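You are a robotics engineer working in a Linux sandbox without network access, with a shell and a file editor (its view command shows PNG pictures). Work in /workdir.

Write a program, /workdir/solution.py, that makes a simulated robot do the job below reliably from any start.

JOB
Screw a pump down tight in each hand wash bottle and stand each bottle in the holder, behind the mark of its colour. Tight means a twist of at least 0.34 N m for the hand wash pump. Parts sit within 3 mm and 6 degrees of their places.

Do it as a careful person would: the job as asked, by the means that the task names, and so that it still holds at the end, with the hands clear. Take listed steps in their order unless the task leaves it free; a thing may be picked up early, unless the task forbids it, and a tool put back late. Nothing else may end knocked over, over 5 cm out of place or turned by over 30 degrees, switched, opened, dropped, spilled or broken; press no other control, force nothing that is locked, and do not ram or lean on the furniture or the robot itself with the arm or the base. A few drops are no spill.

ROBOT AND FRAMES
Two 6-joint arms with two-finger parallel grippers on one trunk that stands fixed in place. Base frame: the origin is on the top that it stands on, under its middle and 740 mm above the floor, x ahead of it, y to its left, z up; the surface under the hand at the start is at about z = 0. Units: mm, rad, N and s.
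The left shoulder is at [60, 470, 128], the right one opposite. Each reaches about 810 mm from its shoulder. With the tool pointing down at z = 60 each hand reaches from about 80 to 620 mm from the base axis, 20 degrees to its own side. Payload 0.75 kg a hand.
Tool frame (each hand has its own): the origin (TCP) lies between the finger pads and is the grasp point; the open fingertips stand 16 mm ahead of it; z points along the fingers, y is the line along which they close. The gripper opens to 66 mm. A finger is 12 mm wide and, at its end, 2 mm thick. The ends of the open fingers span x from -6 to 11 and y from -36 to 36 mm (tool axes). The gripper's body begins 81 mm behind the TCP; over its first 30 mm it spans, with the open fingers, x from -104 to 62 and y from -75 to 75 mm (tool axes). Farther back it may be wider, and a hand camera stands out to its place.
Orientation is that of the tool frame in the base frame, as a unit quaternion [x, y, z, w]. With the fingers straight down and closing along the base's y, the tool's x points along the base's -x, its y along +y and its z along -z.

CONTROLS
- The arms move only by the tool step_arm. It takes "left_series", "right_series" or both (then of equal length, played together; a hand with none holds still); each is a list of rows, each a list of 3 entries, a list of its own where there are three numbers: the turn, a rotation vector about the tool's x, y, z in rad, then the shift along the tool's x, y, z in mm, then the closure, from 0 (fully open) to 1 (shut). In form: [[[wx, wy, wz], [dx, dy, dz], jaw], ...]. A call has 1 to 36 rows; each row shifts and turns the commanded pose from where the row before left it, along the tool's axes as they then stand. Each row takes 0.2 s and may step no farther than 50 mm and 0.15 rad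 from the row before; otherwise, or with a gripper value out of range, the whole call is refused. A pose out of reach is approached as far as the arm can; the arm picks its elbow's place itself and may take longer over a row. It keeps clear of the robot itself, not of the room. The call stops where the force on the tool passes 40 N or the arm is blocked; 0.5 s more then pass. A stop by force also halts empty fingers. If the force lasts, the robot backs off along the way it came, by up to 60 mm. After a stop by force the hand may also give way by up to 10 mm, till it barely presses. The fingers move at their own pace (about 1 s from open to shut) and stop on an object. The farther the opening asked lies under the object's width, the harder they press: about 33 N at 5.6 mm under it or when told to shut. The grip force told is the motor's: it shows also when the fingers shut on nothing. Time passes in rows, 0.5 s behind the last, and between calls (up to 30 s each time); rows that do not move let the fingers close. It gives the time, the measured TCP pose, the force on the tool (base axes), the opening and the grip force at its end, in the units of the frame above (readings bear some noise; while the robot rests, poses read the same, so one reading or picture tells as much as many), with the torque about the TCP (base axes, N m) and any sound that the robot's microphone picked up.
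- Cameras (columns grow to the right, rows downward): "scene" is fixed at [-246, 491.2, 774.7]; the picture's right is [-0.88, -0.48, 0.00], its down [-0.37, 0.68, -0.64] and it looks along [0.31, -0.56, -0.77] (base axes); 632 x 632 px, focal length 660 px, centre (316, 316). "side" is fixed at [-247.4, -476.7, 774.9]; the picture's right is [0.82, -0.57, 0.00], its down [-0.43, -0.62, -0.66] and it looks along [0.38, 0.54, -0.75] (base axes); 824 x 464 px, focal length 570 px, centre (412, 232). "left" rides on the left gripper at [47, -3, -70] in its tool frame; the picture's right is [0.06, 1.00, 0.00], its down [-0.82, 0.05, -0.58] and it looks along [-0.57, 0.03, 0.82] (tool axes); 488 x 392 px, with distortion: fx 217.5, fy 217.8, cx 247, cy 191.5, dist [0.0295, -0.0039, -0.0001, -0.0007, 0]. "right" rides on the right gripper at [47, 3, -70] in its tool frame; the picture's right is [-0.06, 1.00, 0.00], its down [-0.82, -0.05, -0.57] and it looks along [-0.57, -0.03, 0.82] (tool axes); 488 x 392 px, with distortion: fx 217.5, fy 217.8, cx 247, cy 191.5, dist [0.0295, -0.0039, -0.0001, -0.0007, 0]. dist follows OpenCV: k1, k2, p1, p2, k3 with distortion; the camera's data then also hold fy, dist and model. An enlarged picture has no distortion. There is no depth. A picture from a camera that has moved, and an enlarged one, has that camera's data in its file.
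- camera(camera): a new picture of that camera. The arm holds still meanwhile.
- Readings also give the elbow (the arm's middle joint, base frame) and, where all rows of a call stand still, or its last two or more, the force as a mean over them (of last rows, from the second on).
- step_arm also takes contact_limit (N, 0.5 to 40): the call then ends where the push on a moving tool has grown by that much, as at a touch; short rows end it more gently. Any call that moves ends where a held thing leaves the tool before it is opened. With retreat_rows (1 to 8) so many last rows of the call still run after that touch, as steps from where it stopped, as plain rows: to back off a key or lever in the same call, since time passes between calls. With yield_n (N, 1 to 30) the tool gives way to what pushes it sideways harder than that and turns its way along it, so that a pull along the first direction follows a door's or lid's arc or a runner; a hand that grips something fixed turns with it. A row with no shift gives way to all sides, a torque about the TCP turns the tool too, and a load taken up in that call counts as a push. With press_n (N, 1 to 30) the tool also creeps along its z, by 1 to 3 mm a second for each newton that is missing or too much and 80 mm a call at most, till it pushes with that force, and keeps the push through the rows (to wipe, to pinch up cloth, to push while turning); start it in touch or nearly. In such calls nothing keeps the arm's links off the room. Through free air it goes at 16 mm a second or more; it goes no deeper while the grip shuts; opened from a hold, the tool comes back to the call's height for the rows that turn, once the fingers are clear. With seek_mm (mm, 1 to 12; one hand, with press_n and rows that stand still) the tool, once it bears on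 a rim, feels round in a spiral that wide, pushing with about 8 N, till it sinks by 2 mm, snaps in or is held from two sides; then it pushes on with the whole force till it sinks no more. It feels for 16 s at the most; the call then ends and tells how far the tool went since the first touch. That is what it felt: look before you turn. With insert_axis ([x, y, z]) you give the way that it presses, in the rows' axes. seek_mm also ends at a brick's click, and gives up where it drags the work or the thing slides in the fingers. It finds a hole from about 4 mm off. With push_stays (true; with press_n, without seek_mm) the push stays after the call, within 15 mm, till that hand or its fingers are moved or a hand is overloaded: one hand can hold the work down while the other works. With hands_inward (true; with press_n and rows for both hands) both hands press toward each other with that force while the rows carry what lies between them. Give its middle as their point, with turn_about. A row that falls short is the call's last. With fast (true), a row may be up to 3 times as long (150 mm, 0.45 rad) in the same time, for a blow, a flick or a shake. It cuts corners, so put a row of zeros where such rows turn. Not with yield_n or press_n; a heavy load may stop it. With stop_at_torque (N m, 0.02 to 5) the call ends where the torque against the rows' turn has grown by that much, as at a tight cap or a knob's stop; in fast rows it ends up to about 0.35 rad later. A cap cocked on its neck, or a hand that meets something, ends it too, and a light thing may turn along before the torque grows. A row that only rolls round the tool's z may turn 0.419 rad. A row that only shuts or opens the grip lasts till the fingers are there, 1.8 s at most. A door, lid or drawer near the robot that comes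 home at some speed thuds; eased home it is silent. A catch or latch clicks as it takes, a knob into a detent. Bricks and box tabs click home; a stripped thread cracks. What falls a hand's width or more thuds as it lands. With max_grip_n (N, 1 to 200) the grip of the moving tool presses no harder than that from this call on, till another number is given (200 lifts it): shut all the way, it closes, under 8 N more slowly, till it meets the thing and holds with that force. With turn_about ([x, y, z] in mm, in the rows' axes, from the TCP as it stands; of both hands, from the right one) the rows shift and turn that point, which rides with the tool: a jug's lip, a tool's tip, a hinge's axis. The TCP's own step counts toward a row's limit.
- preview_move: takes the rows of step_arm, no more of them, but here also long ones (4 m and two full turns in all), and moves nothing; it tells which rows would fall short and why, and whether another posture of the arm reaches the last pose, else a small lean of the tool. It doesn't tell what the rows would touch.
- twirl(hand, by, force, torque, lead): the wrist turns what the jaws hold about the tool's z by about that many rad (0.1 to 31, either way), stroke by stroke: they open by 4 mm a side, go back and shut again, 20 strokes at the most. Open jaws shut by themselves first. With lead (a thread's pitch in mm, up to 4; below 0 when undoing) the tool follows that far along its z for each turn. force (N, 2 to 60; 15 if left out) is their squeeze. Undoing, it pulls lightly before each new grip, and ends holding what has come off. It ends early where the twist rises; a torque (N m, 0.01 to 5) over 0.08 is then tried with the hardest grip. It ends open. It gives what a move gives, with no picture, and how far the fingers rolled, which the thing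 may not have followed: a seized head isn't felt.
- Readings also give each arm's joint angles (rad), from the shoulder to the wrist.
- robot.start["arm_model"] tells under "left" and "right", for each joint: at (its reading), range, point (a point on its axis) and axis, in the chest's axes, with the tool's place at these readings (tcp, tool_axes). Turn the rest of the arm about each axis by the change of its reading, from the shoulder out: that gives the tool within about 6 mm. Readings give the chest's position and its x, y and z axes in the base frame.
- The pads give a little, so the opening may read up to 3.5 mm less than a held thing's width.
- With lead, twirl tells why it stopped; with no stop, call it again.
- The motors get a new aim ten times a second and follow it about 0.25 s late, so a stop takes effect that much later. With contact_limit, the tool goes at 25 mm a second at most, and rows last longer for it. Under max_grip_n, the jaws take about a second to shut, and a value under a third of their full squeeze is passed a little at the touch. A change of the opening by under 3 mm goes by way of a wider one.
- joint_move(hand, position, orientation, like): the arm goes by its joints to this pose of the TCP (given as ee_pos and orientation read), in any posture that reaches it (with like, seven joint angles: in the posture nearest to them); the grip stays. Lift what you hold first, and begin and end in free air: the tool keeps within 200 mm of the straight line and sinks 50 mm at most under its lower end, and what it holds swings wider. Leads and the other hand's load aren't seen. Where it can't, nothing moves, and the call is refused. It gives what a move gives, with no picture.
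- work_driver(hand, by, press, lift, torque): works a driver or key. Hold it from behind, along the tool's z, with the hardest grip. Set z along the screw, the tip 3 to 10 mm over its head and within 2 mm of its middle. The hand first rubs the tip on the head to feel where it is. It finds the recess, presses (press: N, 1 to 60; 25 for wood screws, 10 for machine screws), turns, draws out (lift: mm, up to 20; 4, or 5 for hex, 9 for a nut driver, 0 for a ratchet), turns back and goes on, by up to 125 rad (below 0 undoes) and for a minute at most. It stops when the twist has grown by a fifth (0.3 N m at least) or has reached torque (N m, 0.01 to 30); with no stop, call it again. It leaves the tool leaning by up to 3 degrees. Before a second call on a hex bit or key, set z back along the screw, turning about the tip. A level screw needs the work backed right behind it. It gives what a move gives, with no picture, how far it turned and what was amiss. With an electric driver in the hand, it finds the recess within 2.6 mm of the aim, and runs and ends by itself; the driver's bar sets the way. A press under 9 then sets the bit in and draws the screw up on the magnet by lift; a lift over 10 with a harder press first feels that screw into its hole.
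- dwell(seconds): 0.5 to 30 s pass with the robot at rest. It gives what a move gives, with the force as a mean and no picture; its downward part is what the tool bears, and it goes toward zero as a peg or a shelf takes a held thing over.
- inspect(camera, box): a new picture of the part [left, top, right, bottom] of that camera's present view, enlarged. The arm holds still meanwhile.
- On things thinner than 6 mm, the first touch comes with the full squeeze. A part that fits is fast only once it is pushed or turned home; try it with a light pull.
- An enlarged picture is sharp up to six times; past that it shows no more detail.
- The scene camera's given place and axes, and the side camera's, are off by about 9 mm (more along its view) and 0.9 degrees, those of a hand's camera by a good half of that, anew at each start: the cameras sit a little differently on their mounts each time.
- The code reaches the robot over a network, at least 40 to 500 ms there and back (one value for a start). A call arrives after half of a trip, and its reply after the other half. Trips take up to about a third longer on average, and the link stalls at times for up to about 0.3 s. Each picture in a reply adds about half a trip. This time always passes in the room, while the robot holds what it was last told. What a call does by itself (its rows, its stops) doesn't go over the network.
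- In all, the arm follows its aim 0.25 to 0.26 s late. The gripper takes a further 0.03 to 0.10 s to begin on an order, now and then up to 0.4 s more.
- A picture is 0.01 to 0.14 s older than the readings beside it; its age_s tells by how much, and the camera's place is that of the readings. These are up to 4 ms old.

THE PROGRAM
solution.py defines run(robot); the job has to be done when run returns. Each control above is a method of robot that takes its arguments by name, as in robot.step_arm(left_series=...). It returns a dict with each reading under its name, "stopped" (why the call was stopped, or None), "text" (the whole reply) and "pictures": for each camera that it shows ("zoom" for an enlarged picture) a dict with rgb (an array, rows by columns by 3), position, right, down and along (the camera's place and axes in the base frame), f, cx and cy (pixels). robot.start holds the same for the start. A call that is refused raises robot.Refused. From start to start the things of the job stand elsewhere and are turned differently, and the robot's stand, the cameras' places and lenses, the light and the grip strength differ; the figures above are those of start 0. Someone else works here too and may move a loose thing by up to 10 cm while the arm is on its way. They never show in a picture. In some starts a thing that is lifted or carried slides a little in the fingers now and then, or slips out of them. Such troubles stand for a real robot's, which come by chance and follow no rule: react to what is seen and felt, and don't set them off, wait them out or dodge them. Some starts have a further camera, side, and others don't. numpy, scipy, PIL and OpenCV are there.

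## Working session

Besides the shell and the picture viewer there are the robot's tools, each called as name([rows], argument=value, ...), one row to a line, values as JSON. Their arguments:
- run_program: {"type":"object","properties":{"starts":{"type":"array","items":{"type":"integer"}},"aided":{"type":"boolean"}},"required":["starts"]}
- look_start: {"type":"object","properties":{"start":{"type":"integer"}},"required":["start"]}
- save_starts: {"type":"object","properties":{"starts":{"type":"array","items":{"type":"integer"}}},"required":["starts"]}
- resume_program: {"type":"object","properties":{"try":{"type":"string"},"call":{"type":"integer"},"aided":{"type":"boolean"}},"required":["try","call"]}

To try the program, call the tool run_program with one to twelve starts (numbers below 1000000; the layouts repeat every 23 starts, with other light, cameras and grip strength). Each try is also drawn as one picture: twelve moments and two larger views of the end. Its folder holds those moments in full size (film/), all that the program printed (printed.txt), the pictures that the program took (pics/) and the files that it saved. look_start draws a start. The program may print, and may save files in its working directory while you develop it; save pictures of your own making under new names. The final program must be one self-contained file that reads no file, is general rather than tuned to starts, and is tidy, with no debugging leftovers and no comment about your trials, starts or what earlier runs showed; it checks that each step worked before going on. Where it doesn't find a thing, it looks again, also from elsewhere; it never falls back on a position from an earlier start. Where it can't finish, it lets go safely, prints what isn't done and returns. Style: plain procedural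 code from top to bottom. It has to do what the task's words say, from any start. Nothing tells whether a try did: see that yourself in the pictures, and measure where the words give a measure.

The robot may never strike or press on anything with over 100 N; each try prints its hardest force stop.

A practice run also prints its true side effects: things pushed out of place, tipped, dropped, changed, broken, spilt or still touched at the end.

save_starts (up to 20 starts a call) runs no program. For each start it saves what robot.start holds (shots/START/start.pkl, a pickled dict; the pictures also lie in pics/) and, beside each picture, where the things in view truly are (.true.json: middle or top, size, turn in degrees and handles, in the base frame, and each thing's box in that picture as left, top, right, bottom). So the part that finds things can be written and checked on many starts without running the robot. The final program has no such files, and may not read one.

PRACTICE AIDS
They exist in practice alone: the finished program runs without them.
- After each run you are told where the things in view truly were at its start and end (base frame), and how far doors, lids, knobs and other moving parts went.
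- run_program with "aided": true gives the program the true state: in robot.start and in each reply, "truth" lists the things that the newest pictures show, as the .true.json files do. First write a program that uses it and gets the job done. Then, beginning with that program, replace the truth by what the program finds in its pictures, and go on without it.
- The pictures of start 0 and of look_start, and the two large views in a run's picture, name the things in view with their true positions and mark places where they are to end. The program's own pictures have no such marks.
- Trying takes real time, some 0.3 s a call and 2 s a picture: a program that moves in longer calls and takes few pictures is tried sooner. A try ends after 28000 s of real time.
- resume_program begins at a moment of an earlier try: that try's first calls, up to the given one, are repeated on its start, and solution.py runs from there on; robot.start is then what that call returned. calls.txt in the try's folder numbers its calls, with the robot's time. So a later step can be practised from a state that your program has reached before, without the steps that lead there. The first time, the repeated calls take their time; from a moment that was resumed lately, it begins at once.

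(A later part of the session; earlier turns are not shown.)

run_program(starts=[8,10])

```text
start 8: the program ran to its end; ended at 533 s after 270 calls; force stops 0; side effects: none; picture: runs/020_start8/film.png
truly, at the start (base frame, mm): bottle holder middle [184.0, -58.0, 14.0], turned -87.0 degrees; hand wash bottle middle [65.0, -139.0, 56.0], turned -70.0 degrees; hand wash bottle middle [105.0, 128.0, 56.0], turned -34.0 degrees; hand wash pump middle [166.0, 248.0, 11.0], turned -105.0 degrees; hand wash pump middle [126.0, -275.0, 11.0], turned -90.0 degrees; hand wash leaflet middle [386.0, -48.0, 133.0], turned -100.0 degrees
truly, at the end (base frame, mm): bottle holder middle [184.0, -58.0, 14.0], turned -87.0 degrees; hand wash bottle middle [-19.0, -180.0, 56.0], turned -68.0 degrees; hand wash bottle middle [97.0, 165.0, 56.0], turned -37.0 degrees; hand wash pump middle [93.0, 152.0, 72.0], turned -108.0 degrees; hand wash pump middle [126.0, -275.0, 11.0], turned -90.0 degrees
}
 500.1 #269    refind left leaflet ([ 4.69 -7.98  0.1 ] 0.98 87)
 500.1 #269    refind left holder ([3.17 5.56 0.35] 1.00 352)
 500.1 #269    refind left blue bottle ([ 1.25  0.01 -0.  ] 0.81 145)
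 500.1 #269    refind left purple bottle ([ 1.3  -0.45  0.01] 0.84 217)
 500.1 #269    refind left second pump ([ 1.29 -1.17  0.  ] 0.75 217)
 500.1 #270    refind right leaflet ([-4.9   7.59  0.  ] 0.91 89)
 500.1 #270    refind right holder ([-3.34 -5.93 -0.37] 1.00 352)
 500.1 #270    refind right second pump ([-1.26  0.9   0.05] 0.90 201)
 500.1 #270 MARK surveyed cpu 64 {'holder': [181.4, -62.7, -0.3], 'leaflet': [381.9, -49.6, -3.3], 'blue bottle': [-17.5, -171.3, -0.1], 'purple bottle': [98.1, 165.5, 0.1], 'second pump': [86.5, -263.7, 15.9]}
 500.1 #270 STATION blue bottle second pump right [ -17.54 -171.32   -0.  ] -0.73
Trouble: the left arm finds no free way
Traceback (most recent call last):
  File "solution.py", line 1707, in run
    work(attempt)
    ~~~~^^^^^^^^^
  File "solution.py", line 1693, in work
    fit_pump(bottle)
    ~~~~~~~~^^^^^^^^
  File "solution.py", line 1606, in fit_pump
    steady(OTHER[top], bottle, azimuth)
    ~~~~~~^^^^^^^^^^^^^^^^^^^^^^^^^^^^^
  File "solution.py", line 1437, in steady
    take(hand, bottle, lambda T: side_grip(T[:3, 3], azimuth), OPEN, 55.5)
    ~~~~^^^^^^^^^^^^^^^^^^^^^^^^^^^^^^^^^^^^^^^^^^^^^^^^^^^^^^^^^^^^^^^^^^
  File "solution.py", line 1301, in take
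    way = np.vstack(route(hand, [angles(hand), ik(hand, before(70))[0]], 22))
                    ~~~~~^^^^^^^^^^^^^^^^^^^^^^^^^^^^^^^^^^^^^^^^^^^^^^^^^^^
  File "solution.py", line 451, in route
    raise Trouble(f"the {hand} arm finds no free way")
<run_path>.Trouble: the left arm finds no free way
 500.1 #270 MARK trouble cpu 67 {'holder': [181.4, -62.7, -0.3], 'leaflet': [381.9, -49.6, -3.3], 'blue bottle': [-17.5, -171.3, -0.1], 'purple bottle': [98.1, 165.5, 0.1], 'second pump': [86.5, -263.7, 15.9]}
 500.1 #270 MARK let go cpu 67 {'holder': [181.4, -62.7, -0.3], 'leaflet': [381.9, -49.6, -3.3], 'blue bottle': [-17.5, -171.3, -0.1], 'purple bottle': [98.1, 165.5, 0.1], 'second pump': [86.5, -263.7, 15.9]}
Not done: the blue bottle has no tight pump.
Not done: the blue bottle is not in the holder.
Not done: the purple bottle is not in the holder.
 500.1 #270 MARK end cpu 67 {'holder': [181.4, -62.7, -0.3], 'leaflet': [381.9, -49.6, -3.3], 'blue bottle': [-17.5, -171.3, -0.1], 'purple bottle': [98.1, 165.5, 0.1], 'second pump': [86.5, -263.7, 15.9]}

start 10: the program ran to its end; ended at 1024 s after 514 calls; force stops 0; side effects: none; picture: runs/020_start10/film.png
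truly, at the start (base frame, mm): bottle holder middle [185.0, 23.0, 14.0], turned -82.0 degrees; hand wash bottle middle [170.0, -152.0, 56.0], turned 174.0 degrees; hand wash bottle middle [15.0, 145.0, 56.0], turned -94.0 degrees; hand wash pump middle [130.0, 207.0, 11.0], turned -89.0 degrees; hand wash pump middle [144.0, -302.0, 11.0], turned -48.0 degrees; hand wash leaflet middle [381.0, 108.0, 133.0], turned -87.0 degrees
truly, at the end (base frame, mm): bottle holder middle [185.0, 23.0, 14.0], turned -82.0 degrees; hand wash bottle middle [163.0, -224.0, 56.0], turned 147.0 degrees; hand wash bottle middle [-15.0, 168.0, 56.0], turned -93.0 degrees; hand wash pump middle [130.0, 207.0, 11.0], turned -89.0 degrees; hand wash pump middle [175.0, -218.0, 72.0], turned 25.0 degrees; hand wash leaflet middle [381.0, 108.0, 133.0], turned -87.0 degrees
holder': [180.4, 25.9, -0.0], 'blue bottle': [159.3, -223.6, 0.0], 'purple bottle': [-19.1, 169.3, 0.0], 'first pump': [89.7, 219.8, 15.8]}
1019.9 #513    refind left leaflet ([-0.33  0.67 -0.11] 0.91 97)
1019.9 #513    refind left holder ([-0.19  1.17 -0.11] 1.00 352)
1019.9 #513    refind left blue bottle ([-0.57  6.1  -0.05] 0.89 246)
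1019.9 #513    refind left purple bottle ([-0.11  0.42 -0.02] 0.73 127)
1019.9 #513    refind left first pump ([-0.02  0.54 -0.01] 0.89 197)
1019.9 #514    refind right blue bottle ([-0.21 -6.02  0.06] 0.84 215)
1019.9 #514 MARK surveyed cpu 79 {'leaflet': [376.9, 104.4, -3.4], 'holder': [180.2, 27.1, -0.1], 'blue bottle': [158.5, -223.5, 0.0], 'purple bottle': [-19.2, 169.7, -0.0], 'first pump': [89.7, 220.3, 15.8]}
1019.9 #514 STATION purple bottle first pump left [-19.21 169.71  -0.  ] 0.73
Trouble: the right arm finds no free way
Traceback (most recent call last):
  File "solution.py", line 1707, in run
    work(attempt)
    ~~~~^^^^^^^^^
  File "solution.py", line 1693, in work
    fit_pump(bottle)
    ~~~~~~~~^^^^^^^^
  File "solution.py", line 1606, in fit_pump
    steady(OTHER[top], bottle, azimuth)
    ~~~~~~^^^^^^^^^^^^^^^^^^^^^^^^^^^^^
  File "solution.py", line 1437, in steady
    take(hand, bottle, lambda T: side_grip(T[:3, 3], azimuth), OPEN, 55.5)
    ~~~~^^^^^^^^^^^^^^^^^^^^^^^^^^^^^^^^^^^^^^^^^^^^^^^^^^^^^^^^^^^^^^^^^^
  File "solution.py", line 1301, in take
    way = np.vstack(route(hand, [angles(hand), ik(hand, before(70))[0]], 22))
                    ~~~~~^^^^^^^^^^^^^^^^^^^^^^^^^^^^^^^^^^^^^^^^^^^^^^^^^^^
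  File "solution.py", line 451, in route
    raise Trouble(f"the {hand} arm finds no free way")
<run_path>.Trouble: the right arm finds no free way
1019.9 #514 MARK trouble cpu 82 {'leaflet': [376.9, 104.4, -3.4], 'holder': [180.2, 27.1, -0.1], 'blue bottle': [158.5, -223.5, 0.0], 'purple bottle': [-19.2, 169.7, -0.0], 'first pump': [89.7, 220.3, 15.8]}
1019.9 #514 MARK let go cpu 82 {'leaflet': [376.9, 104.4, -3.4], 'holder': [180.2, 27.1, -0.1], 'blue bottle': [158.5, -223.5, 0.0], 'purple bottle': [-19.2, 169.7, -0.0], 'first pump': [89.7, 220.3, 15.8]}
Not done: the blue bottle is not in the holder.
Not done: the purple bottle has no tight pump.
Not done: the purple bottle is not in the holder.
1019.9 #514 MARK end cpu 82 {'leaflet': [376.9, 104.4, -3.4], 'holder': [180.2, 27.1, -0.1], 'blue bottle': [158.5, -223.5, 0.0], 'purple bottle': [-19.2, 169.7, -0.0], 'first pump': [89.7, 220.3, 15.8]}
```

```bash
cd /workdir; cat > show.sh <<'EOF'
#!/bin/bash
grep -v -E "TEXT|^  File|^    |^Traceback|run_path|refind|cal (left|right)" runs/$1*/printed.txt | cut -c1-${2:-200}
EOF
chmod +x show.sh; ./show.sh 020_start8 | head -120
```

```text
 167.3 #65 MARK surveyed cpu 19 {'holder': [183.5, -59.8, 0.0], 'leaflet': [384.8, -46.5, -1.8], 'blue bottle': [63.1, -140.1, -0.0], 'purple bottle': [105.8, 128.3, -0.0], 'first pump': [135.2, 269.2
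 167.3 #65 STATION blue bottle second pump right [ -20. -180.    0.] -0.73
 167.3 #65 SHIFT blue bottle right [ -20. -180.    0.] 8.00 True
 186.4 #70 sight right blue bottle ([  64.17 -138.97    0.4 ] [1.05 1.12 0.44] 0.89 118)
 191.9 #73 sight right blue bottle ([  64.34 -139.2     0.26] [ 0.16 -0.23 -0.14] 0.96 117)
 199.4 #78 at grip [-0.    0.   -0.   -0.24  0.28  0.34]
 201.8 #80 gripped [-0.   -0.    0.    0.04 -0.05  0.44] F [ 0.03 -0.04 -0.05] M [ 0.16 -0.06  0.01] w 24.30 22.00
 203.5 #82 in hand blue bottle [ 0.25 -0.22  2.23  0.78 -0.13 -0.08] [  64.05 -138.84    9.01] 0.93 96 F [ 0.6  0.  -4.8] M [ 0.04 -0.06  0.03] w 24.30 22.00
 206.7 #84 in hand blue bottle [-0.09 -0.14  0.54  0.18 -0.05 -0.12] [ -20.61 -178.49   10.3 ] 0.94 95 F [-0.9  2.7 -2.1] M [-0.03  0.06  0.02] w 24.30 22.10
 211.9 #87 down [0.   0.46 0.58] F [0.7 0.3 7.1] M [-0.06  0.02  0.04] w 24.30 22.30
 217.4 #91 sight right blue bottle ([ -19.65 -179.29    0.44] [0.35 0.25 0.44] 0.93 117)
Trouble: the left arm finds no free way
 224.9 #93 MARK trouble cpu 24 {'holder': [183.5, -59.8, 0.0], 'leaflet': [384.8, -46.5, -1.8], 'blue bottle': [-19.6, -179.3, 0.4], 'purple bottle': [105.8, 128.3, -0.0], 'first pump': [135.2, 269.2,
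 224.9 #93 MARK let go cpu 24 {'holder': [183.5, -59.8, 0.0], 'leaflet': [384.8, -46.5, -1.8], 'blue bottle': [-19.6, -179.3, 0.4], 'purple bottle': [105.8, 128.3, -0.0], 'first pump': [135.2, 269.2, 
 224.9 #95 MARK surveyed cpu 25 {'holder': [184.5, -57.9, 0.3], 'leaflet': [386.7, -44.6, 1.1], 'blue bottle': [-19.3, -178.6, -0.1], 'purple bottle': [105.6, 128.1, 0.0], 'first pump': [135.1, 269.0,
 224.9 #95 STATION purple bottle first pump left [100. 165.   0.] 2.47
 224.9 #95 SHIFT purple bottle left [100. 165.   0.] 8.00 True
 237.4 #102 MOVED leaflet [367.95 -38.31  -1.19]
 237.4 #103 sight left purple bottle ([105.97 127.59   0.18] [ 0.37 -0.49  0.17] 0.94 119)
 242.1 #105 sight left purple bottle ([105.8  127.81  -0.06] [-0.16  0.23 -0.24] 0.97 116)
 246.2 #107 at grip [ 0.    0.   -0.    0.52  0.15  0.64]
 248.5 #109 gripped [ 0.    0.01 -0.    1.31  0.1   1.4 ] F [-0.15 -1.75  7.17] M [0.15 0.09 0.  ] w 24.60 21.80
 250.3 #111 in hand purple bottle [ 0.01 -0.36  0.42  0.44  0.07  0.26] [103.78 128.29   7.96] 0.95 94 F [ 0.  -0.3 -4.1] M [-0.03 -0.05  0.03] w 24.60 22.60
 253.9 #114 in hand purple bottle [ 4.68 -0.23 -0.5   0.    0.17  8.08] [100.47 152.8    2.51] 0.93 96 F [-0.9 -0.7  6. ] M [-0.26  0.02 -0.03] w 24.40 22.10
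 259.8 #117 down [-2.33 -2.37  0.69] F [-1.  -2.2  6.5] M [ 0.04 -0.02  0.06] w 24.30 21.90
 265.4 #121 sight left purple bottle ([ 97.24 165.07  -0.33] [-0.43  2.44 -0.33] 0.96 118)
 286.5 #133 sight right purple bottle ([ 97.28 165.02  -0.41] [ 0.03 -0.06 -0.08] 0.88 128)
 289.1 #135 sight right purple bottle ([ 97.08 164.9   -0.66] [-0.2  -0.12 -0.24] 0.86 125)
 296.7 #140 at grip [ 0.01  0.   -0.   -0.59 -1.09 -0.14]
 299.3 #142 gripped [ 0.01  0.   -0.   -0.51 -1.03 -0.04] F [-0.12 -0.79  1.65] M [ 0.02 -0.07  0.02] w 54.20 22.10
 299.3 #142 MARK steadied purple bottle cpu 29 {'holder': [184.5, -57.9, 0.3], 'leaflet': [368.0, -38.3, -1.2], 'blue bottle': [-19.3, -178.6, -0.1], 'purple bottle': [97.1, 164.9, -0.7], 'first pump'
 311.3 #149 sight left first pump ([135.53 269.15  15.48] [ 0.47  0.13 -0.45] 0.95 148)
 315.2 #152 sight left first pump ([135.85 269.22  15.31] [ 0.32  0.07 -0.17] 0.96 140)
 322.9 #157 at grip [-0.    0.    0.01 -0.64  0.28 -0.79]
 325.1 #159 gripped [-0.01 -0.    0.   -0.78  0.87  0.01] F [-0.99 -1.1   2.68] M [ 0.   -0.06  0.  ] w 30.20 21.70
 328.0 #161 in hand first pump [ 0.4  -0.15 -0.51 -0.36  0.88  0.58] [136.57 269.34  44.29] 0.98 84 F [-0.9 -0.2 -2.9] M [-0.08  0.02  0.01] w 30.20 21.30
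 340.6 #165 in hand first pump [ 0.7   1.59 -0.54 -0.71  0.21 -0.18] [ 94.93 162.15 229.53] 0.95 77 F [-0.2 -1.   0.6] M [0.1  0.03 0.03] w 30.00 22.20
 340.6 #166 neck [ 2.06  0.35 -0.12] 0.81 86
 347.2 #170 in hand first pump [ 1.78  4.78  0.04  0.24 -0.04  2.71] [100.51 162.96 185.78] 0.97 63 F [-0.7 -0.6  0.9] M [0.08 0.   0.04] w 30.00 22.60
 353.1 #174 in hand first pump [ 1.26  0.05  0.32 -0.32 -0.1   0.56] [100.45 165.36 149.57] 0.95 59 F [ 0.5  0.4 -2.9] M [-0.01  0.05  0.04] w 30.00 22.20
 358.9 #178 in hand first pump [ 0.23 -0.15 -0.02 -0.04  0.09 -0.03] [ 99.18 165.78 125.3 ] 0.97 63 F [ 2.3  0.1 -2.2] M [-0.04  0.04  0.02] w 30.00 22.60
 361.6 #180 in hand first pump [-0.04  0.06  0.01 -0.02  0.03 -0.01] [ 99.66 163.96 115.89] 0.98 62 F [0.9 0.4 1.1] M [ 0.05 -0.16  0.04] w 30.00 22.20
 379.3 #186 sight left purple bottle ([ 98.05 167.79  -0.77] [-1.09  2.54 -0.77] 0.87 168)
 379.3 #186 collar [ 96.8  165.99 112.1 ] [-0.   -0.01  1.  ] 0.97 80
 386.7 #190 at grip [ 0.    0.    0.   -0.06 -0.18 -0.57]
 389.0 #192 gripped [ 0.    0.    0.01 -0.15 -0.26 -0.49] F [-0.25  1.41  0.33] M [-0.05  0.02  0.  ] w 29.90 22.10
 390.3 #193 roll 0.35 0.00 0.13 [ 0.01 -0.11 -0.18] F [-1.1  0.  10.3] M [0.33 0.18 0.13] w 29.90 21.80 | F [-0.4 -1.2  2.9] M [ 0.01 -0.06 -0.09]
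 391.7 #194 roll 0.70 0.00 0.08 [ 0.01 -0.1  -0.37] F [ 0.5 -0.4  2.4] M [0.   0.11 0.08] w 29.90 22.20 | F [-0.5  0.1  1.5] M [-0.01 -0.04  0.  ]
 393.1 #195 roll 1.05 0.00 0.09 [ 0.01 -0.41 -0.31] F [ 0.6 -0.4  4.2] M [0.   0.1  0.09] w 29.90 21.80 | F [0.2 0.  1.3] M [-0.02 -0.03  0.  ]
 394.4 #196 roll 1.40 0.00 0.12 [ 0.01 -0.58 -0.48] F [-0.6  1.3  5.9] M [0.08 0.13 0.12] w 29.90 22.10 | F [-0.2 -0.6  0.8] M [0.01 0.03 0.01]
 395.7 #197 roll 1.75 0.00 0.13 [ 0.02 -0.79 -0.68] F [-0.8  0.   6.9] M [0.19 0.2  0.13] w 29.90 22.00 | F [ 0.9 -0.3  0.8] M [ 0.1   0.04 -0.04]
 397.1 #198 roll 2.10 0.00 0.11 [-0.16 -0.75 -1.03] F [-1.  -1.1  6.3] M [0.12 0.05 0.11] w 29.90 22.30 | F [-1.1  0.8  0.6] M [-0.01 -0.04 -0.03]
 398.5 #199 roll 2.45 0.00 0.14 [-0.37 -0.83 -1.21] F [-0.9 -1.5  4.9] M [0.13 0.03 0.14] w 29.90 21.50 | F [0.6 0.5 0.8] M [-0.08  0.01 -0.01]
 399.9 #200 roll 2.80 0.00 0.12 [-0.49 -0.73 -1.31] F [-1.  -2.1  5.1] M [0.08 0.11 0.12] w 29.90 22.70 | F [1.1 2.3 1.4] M [-0.11  0.06  0.02]
 401.3 #201 roll 3.15 0.00 0.15 [-0.67 -0.53 -1.5 ] F [-1.2 -1.7  2.9] M [0.07 0.19 0.15] w 29.90 22.10 | F [0.9 3.  1.7] M [-0.14  0.    0.03]
 402.6 #202 roll 3.50 0.00 0.16 [-0.67 -0.43 -1.69] F [-1.6 -1.7  5.7] M [0.24 0.24 0.16] w 29.90 22.30 | F [0.7 3.2 1.1] M [-0.17  0.01 -0.01]
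 404.0 #203 roll 3.85 0.00 0.16 [-0.81 -0.36 -1.94] F [-1.4  0.8  5.7] M [0.24 0.2  0.16] w 29.90 22.30 | F [0.8 2.5 1.3] M [-0.1   0.05 -0.04]
 405.3 #204 roll 4.20 0.00 0.13 [-0.79 -0.17 -2.13] F [-2.7  0.9  8.1] M [0.28 0.16 0.13] w 29.90 22.40 | F [1.1 2.  1.1] M [-0.08  0.11 -0.03]
 406.7 #205 roll 4.55 0.00 0.13 [-0.46  0.06 -2.25] F [-1.   0.1  7.3] M [0.37 0.08 0.13] w 29.90 21.90 | F [1.4 0.4 2.3] M [-0.03  0.06 -0.11]
 408.0 #206 roll 4.90 0.00 0.11 [-0.27  0.14 -2.44] F [-1.7  0.7  7.9] M [ 0.38 -0.01  0.11] w 29.90 22.10 | F [1.  0.1 1.8] M [-0.05  0.06 -0.06]
 409.4 #207 roll 5.25 0.00 0.12 [-0.19  0.18 -2.64] F [-1.   0.   7.7] M [ 0.27 -0.04  0.12] w 29.90 21.60 | F [-0.2  1.   1.5] M [ 0.01  0.06 -0.13]
 410.8 #208 roll 5.40 0.00 0.16 [-0.09  0.15 -2.75] F [-0.8  0.   8. ] M [0.28 0.01 0.16] w 29.90 21.60 | F [0.2 0.3 1.4] M [-0.02  0.05 -0.12]
 423.2 #213 sight left purple bottle ([ 96.98 165.19   0.  ] [ 0.18 -0.8   0.  ] 0.89 152)
 423.2 #213 collar [ 96.9  165.46 110.  ] [-0.01  0.01  1.  ] 1.00 68
 429.3 #216 at grip [-0.    0.    0.    0.18 -0.14 -0.25]
 431.6 #218 gripped [-0.   0.  -0.  -0.3  0.1 -0.3] F [-0.46  3.76 -0.44] M [-0.11 -0.06  0.09] w 30.20 22.10
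 433.0 #219 roll 0.35 0.00 0.13 [ 0.09 -0.09 -0.2 ] F [-1.7  4.2  3.6] M [-0.08  0.    0.13] w 30.20 21.70 | F [-0.1 -1.1  2.2] M [ 0.06  0.04 -0.14]
 434.3 #220 roll 0.70 0.00 0.11 [ 0.19 -0.01 -0.11] F [-2.3 -1.   2.8] M [-0.01 -0.19  0.11] w 30.20 21.60 | F [0.7 0.3 1.6] M [-0.09  0.11 -0.02]
 435.7 #221 roll 1.05 0.00 0.12 [ 0.29 -0.06 -0.36] F [-0.8  3.5  7.7] M [ 0.04 -0.15  0.12] w 30.20 21.90 | F [ 0.2 -1.   2. ] M [ 0.08  0.03 -0.06]
 437.0 #222 roll 1.40 0.00 0.08 [ 0.29 -0.14 -0.54] F [-0.2  1.5  5.3] M [-0.07 -0.12  0.08] w 30.20 22.30 | F [-0.6  0.1  1.3] M [ 0.1  -0.01 -0.09]
 438.4 #223 roll 1.75 0.00 0.10 [ 0.29 -0.16 -0.64] F [0.3 2.  4.7] M [-0.1  -0.12  0.1 ] w 30.20 21.50 | F [-0.2 -0.6  0.3] M [ 0.08  0.01 -0.09]
 439.8 #224 roll 2.00 0.00 0.12 [ 0.01 -0.49 -0.82] F [ 1.7 -0.2  5.2] M [-0.1  -0.06  0.12] w 30.20 21.50 | F [ 1.  -0.6  1. ] M [ 0.06  0.01 -0.09]
 441.1 #225 roll 2.25 0.00 0.11 [ 0.02 -0.52 -0.93] F [0.7 0.5 6. ] M [-0.09 -0.06  0.11] w 30.20 22.80 | F [ 0.7 -1.5  1.3] M [ 0.09 -0.03 -0.05]
 442.5 #226 roll 2.50 0.00 0.13 [-0.08 -0.51 -1.11] F [0.1 1.8 5. ] M [-0.08  0.    0.13] w 30.20 22.10 | F [-0.9 -1.2  2. ] M [ 0.14 -0.08 -0.06]
 443.8 #227 roll 2.75 0.00 0.11 [-0.08 -0.51 -1.21] F [0.  1.3 4.9] M [-0.06 -0.04  0.11] w 30.20 21.80 | F [-0.6 -2.4  1.8] M [ 0.09 -0.05 -0.09]
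 445.2 #228 roll 3.00 0.00 0.16 [-0.   -0.15 -1.34] F [ 0.3 -0.6  5.6] M [ 0.01 -0.08  0.16] w 30.20 21.90 | F [-1.  -2.7  1.9] M [ 0.01 -0.04 -0.12]
 446.6 #229 roll 3.15 0.00 0.11 [ 0.   -0.18 -1.45] F [-1.6 -0.6  9.2] M [0.15 0.08 0.11] w 30.20 22.10 | F [-0.2 -3.4  2.2] M [-0.07 -0.02 -0.15]
 458.7 #234 sight left purple bottle ([ 96.63 165.23  -0.14] [-0.27 -0.23 -0.14] 0.91 170)
 458.7 #234 collar [ 96.68 165.21 107.93] [-0.01  0.01  1.  ] 1.00 80
 464.9 #237 at grip [ 0.    0.    0.   -0.24 -0.25 -0.75]
 467.0 #239 gripped [ 0.   -0.    0.   -0.18  0.07 -0.74] F [ 0.76 -2.81 -0.09] M [0.06 0.05 0.05] w 30.10 22.10
 468.4 #240 roll 0.25 0.00 0.11 [-0.19  0.01 -0.19] F [ 0.3 -0.4 -0.1] M [ 0.13 -0.04  0.11] w 30.10 22.30 | F [-0.8  0.   1.1] M [-0.13  0.01 -0.02]
 469.7 #241 roll 0.50 0.00 0.22 [-0.28  0.02 -0.28] F [ 1.  -0.1  1.8] M [ 0.19 -0.01  0.22] w 30.10 22.30 | F [-1.3 -0.5  0.7] M [-0.11  0.03 -0.16]
 471.1 #242 roll 0.57 0.07 0.33 [-0.06  0.1  -0.4 ] F [-1.3  1.8  5.9] M [0.13 0.02 0.33] w 30.10 22.00 | F [ 0.2 -1.5  1.4] M [-0.09  0.04 -0.22]
 472.4 #243 roll 0.64 0.14 0.43 [ 0.04  0.11 -0.49] F [-1.4  2.7  5.1] M [0.   0.14 0.43] w 30.10 21.80 | F [-1.5 -1.8  1.7] M [-0.05 -0.02 -0.23]
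 473.8 #244 roll 0.71 0.21 0.43 [ 0.23  0.03 -0.49] F [0.1 0.4 6.2] M [0.13 0.12 0.43] w 30.10 21.30 | F [-1.7 -1.9  1.3] M [-0.09 -0.04 -0.3 ]
 475.1 #245 roll 0.78 0.28 0.54 [ 0.23  0.12 -0.49] F [-1.6  2.3  2.6] M [-0.16  0.01  0.54] w 30.10 22.20 | F [-0.4 -1.7  0.8] M [-0.06  0.11 -0.39]
 479.6 #249 sight left purple bottle ([ 97.08 165.35  -0.21] [ 0.4   0.14 -0.21] 0.93 160)
 479.6 #249 collar [ 97.51 165.42 107.18] [-0.    0.01  1.  ] 1.00 80
 479.6 #249 TIGHT purple bottle 0.54 0.41 107.18
 497.0 #256 MARK fitted purple bottle cpu 35 {'holder': [184.5, -57.9, 0.3], 'leaflet': [368.0, -38.3, -1.2], 'blue bottle': [-19.3, -178.6, -0.1], 'purple bottle': [97.5, 165.4, 0.0], 'second pump': 
 497.0 #256 STATION blue bottle second pump right [ -19.33 -178.56   -0.  ] -0.73
Trouble: the left arm finds no free way
 500.1 #258 MARK trouble cpu 37 {'holder': [184.5, -57.9, 0.3], 'leaflet': [368.0, -38.3, -1.2], 'blue bottle': [-19.3, -178.6, -0.1], 'purple bottle': [97.5, 165.4, 0.0], 'second pump': [89.2, -261.1
 500.1 #258 MARK let go cpu 37 {'holder': [184.5, -57.9, 0.3], 'leaflet': [368.0, -38.3, -1.2], 'blue bottle': [-19.3, -178.6, -0.1], 'purple bottle': [97.5, 165.4, 0.0], 'second pump': [89.2, -261.1,
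 500.1 #260 MARK surveyed cpu 39 {'holder': [183.3, -59.7, 0.1], 'leaflet': [384.5, -46.5, -2.2], 'blue bottle': [-19.4, -174.8, -0.1], 'purple bottle': [97.3, 165.8, 0.0], 'second pump': [87.8, -262.
 500.1 #260 STATION blue bottle second pump right [ -19.44 -174.76   -0.  ] -0.73
Trouble: the left arm finds no free way
 500.1 #260 MARK trouble cpu 42 {'holder': [183.3, -59.7, 0.1], 'leaflet': [384.5, -46.5, -2.2], 'blue bottle': [-19.4, -174.8, -0.1], 'purple bottle': [97.3, 165.8, 0.0], 'second pump': [87.8, -262.0
 500.1 #260 MARK let go cpu 42 {'holder': [183.3, -59.7, 0.1], 'leaflet': [384.5, -46.5, -2.2], 'blue bottle': [-19.4, -174.8, -0.1], 'purple bottle': [97.3, 165.8, 0.0], 'second pump': [87.8, -262.0,
 500.1 #262 MARK surveyed cpu 44 {'holder': [182.7, -60.5, -0.1], 'leaflet': [383.6, -47.5, -2.7], 'blue bottle': [-18.1, -170.8, -0.1], 'purple bottle': [97.3, 165.8, 0.1], 'second pump': [87.5, -262
 500.1 #262 STATION blue bottle second pump right [ -18.13 -170.75   -0.  ] -0.73
Trouble: the left arm finds no free way
 500.1 #262 MARK trouble cpu 47 {'holder': [182.7, -60.5, -0.1], 'leaflet': [383.6, -47.5, -2.7], 'blue bottle': [-18.1, -170.8, -0.1], 'purple bottle': [97.3, 165.8, 0.1], 'second pump': [87.5, -262.
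 500.1 #262 MARK let go cpu 47 {'holder': [182.7, -60.5, -0.1], 'leaflet': [383.6, -47.5, -2.7], 'blue bottle': [-18.1, -170.8, -0.1], 'purple bottle': [97.3, 165.8, 0.1], 'second pump': [87.5, -262.5
 500.1 #264 MARK surveyed cpu 49 {'holder': [182.2, -61.3, -0.2], 'leaflet': [382.9, -48.3, -3.0], 'blue bottle': [-19.0, -172.7, -0.1], 'purple bottle': [97.1, 166.0, 0.1], 'second pump': [86.9, -263
 500.1 #264 STATION blue bottle second pump right [ -19.02 -172.65   -0.  ] -0.73
Trouble: the left arm finds no free way
 500.1 #264 MARK trouble cpu 52 {'holder': [182.2, -61.3, -0.2], 'leaflet': [382.9, -48.3, -3.0], 'blue bottle': [-19.0, -172.7, -0.1], 'purple bottle': [97.1, 166.0, 0.1], 'second pump': [86.9, -263.
 500.1 #264 MARK let go cpu 52 {'holder': [182.2, -61.3, -0.2], 'leaflet': [382.9, -48.3, -3.0], 'blue bottle': [-19.0, -172.7, -0.1], 'purple bottle': [97.1, 166.0, 0.1], 'second pump': [86.9, -263.1
 500.1 #266 MARK surveyed cpu 54 {'holder': [181.8, -61.8, -0.2], 'leaflet': [382.5, -48.8, -3.3], 'blue bottle': [-18.7, -171.0, -0.1], 'purple bottle': [97.1, 165.9, 0.1], 'second pump': [86.7, -263
 500.1 #266 STATION blue bottle second pump right [ -18.66 -170.98   -0.  ] -0.73
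Trouble: the left arm finds no free way
 500.1 #266 MARK trouble cpu 57 {'holder': [181.8, -61.8, -0.2], 'leaflet': [382.5, -48.8, -3.3], 'blue bottle': [-18.7, -171.0, -0.1], 'purple bottle': [97.1, 165.9, 0.1], 'second pump': [86.7, -263.
 500.1 #266 MARK let go cpu 57 {'holder': [181.8, -61.8, -0.2], 'leaflet': [382.5, -48.8, -3.3], 'blue bottle': [-18.7, -171.0, -0.1], 'purple bottle': [97.1, 165.9, 0.1], 'second pump': [86.7, -263.3
 500.1 #268 MARK surveyed cpu 59 {'holder': [181.6, -62.3, -0.3], 'leaflet': [382.1, -49.2, -3.4], 'blue bottle': [-18.8, -171.3, -0.1], 'purple bottle': [96.8, 166.0, 0.0], 'second pump': [86.5, -263
 500.1 #268 STATION blue bottle second pump right [ -18.78 -171.34   -0.  ] -0.73
Trouble: the left arm finds no free way
 500.1 #268 MARK trouble cpu 62 {'holder': [181.6, -62.3, -0.3], 'leaflet': [382.1, -49.2, -3.4], 'blue bottle': [-18.8, -171.3, -0.1], 'purple bottle': [96.8, 166.0, 0.0], 'second pump': [86.5, -263.
 500.1 #268 MARK let go cpu 62 {'holder': [181.6, -62.3, -0.3], 'leaflet': [382.1, -49.2, -3.4], 'blue bottle': [-18.8, -171.3, -0.1], 'purple bottle': [96.8, 166.0, 0.0], 'second pump': [86.5, -263.4
```

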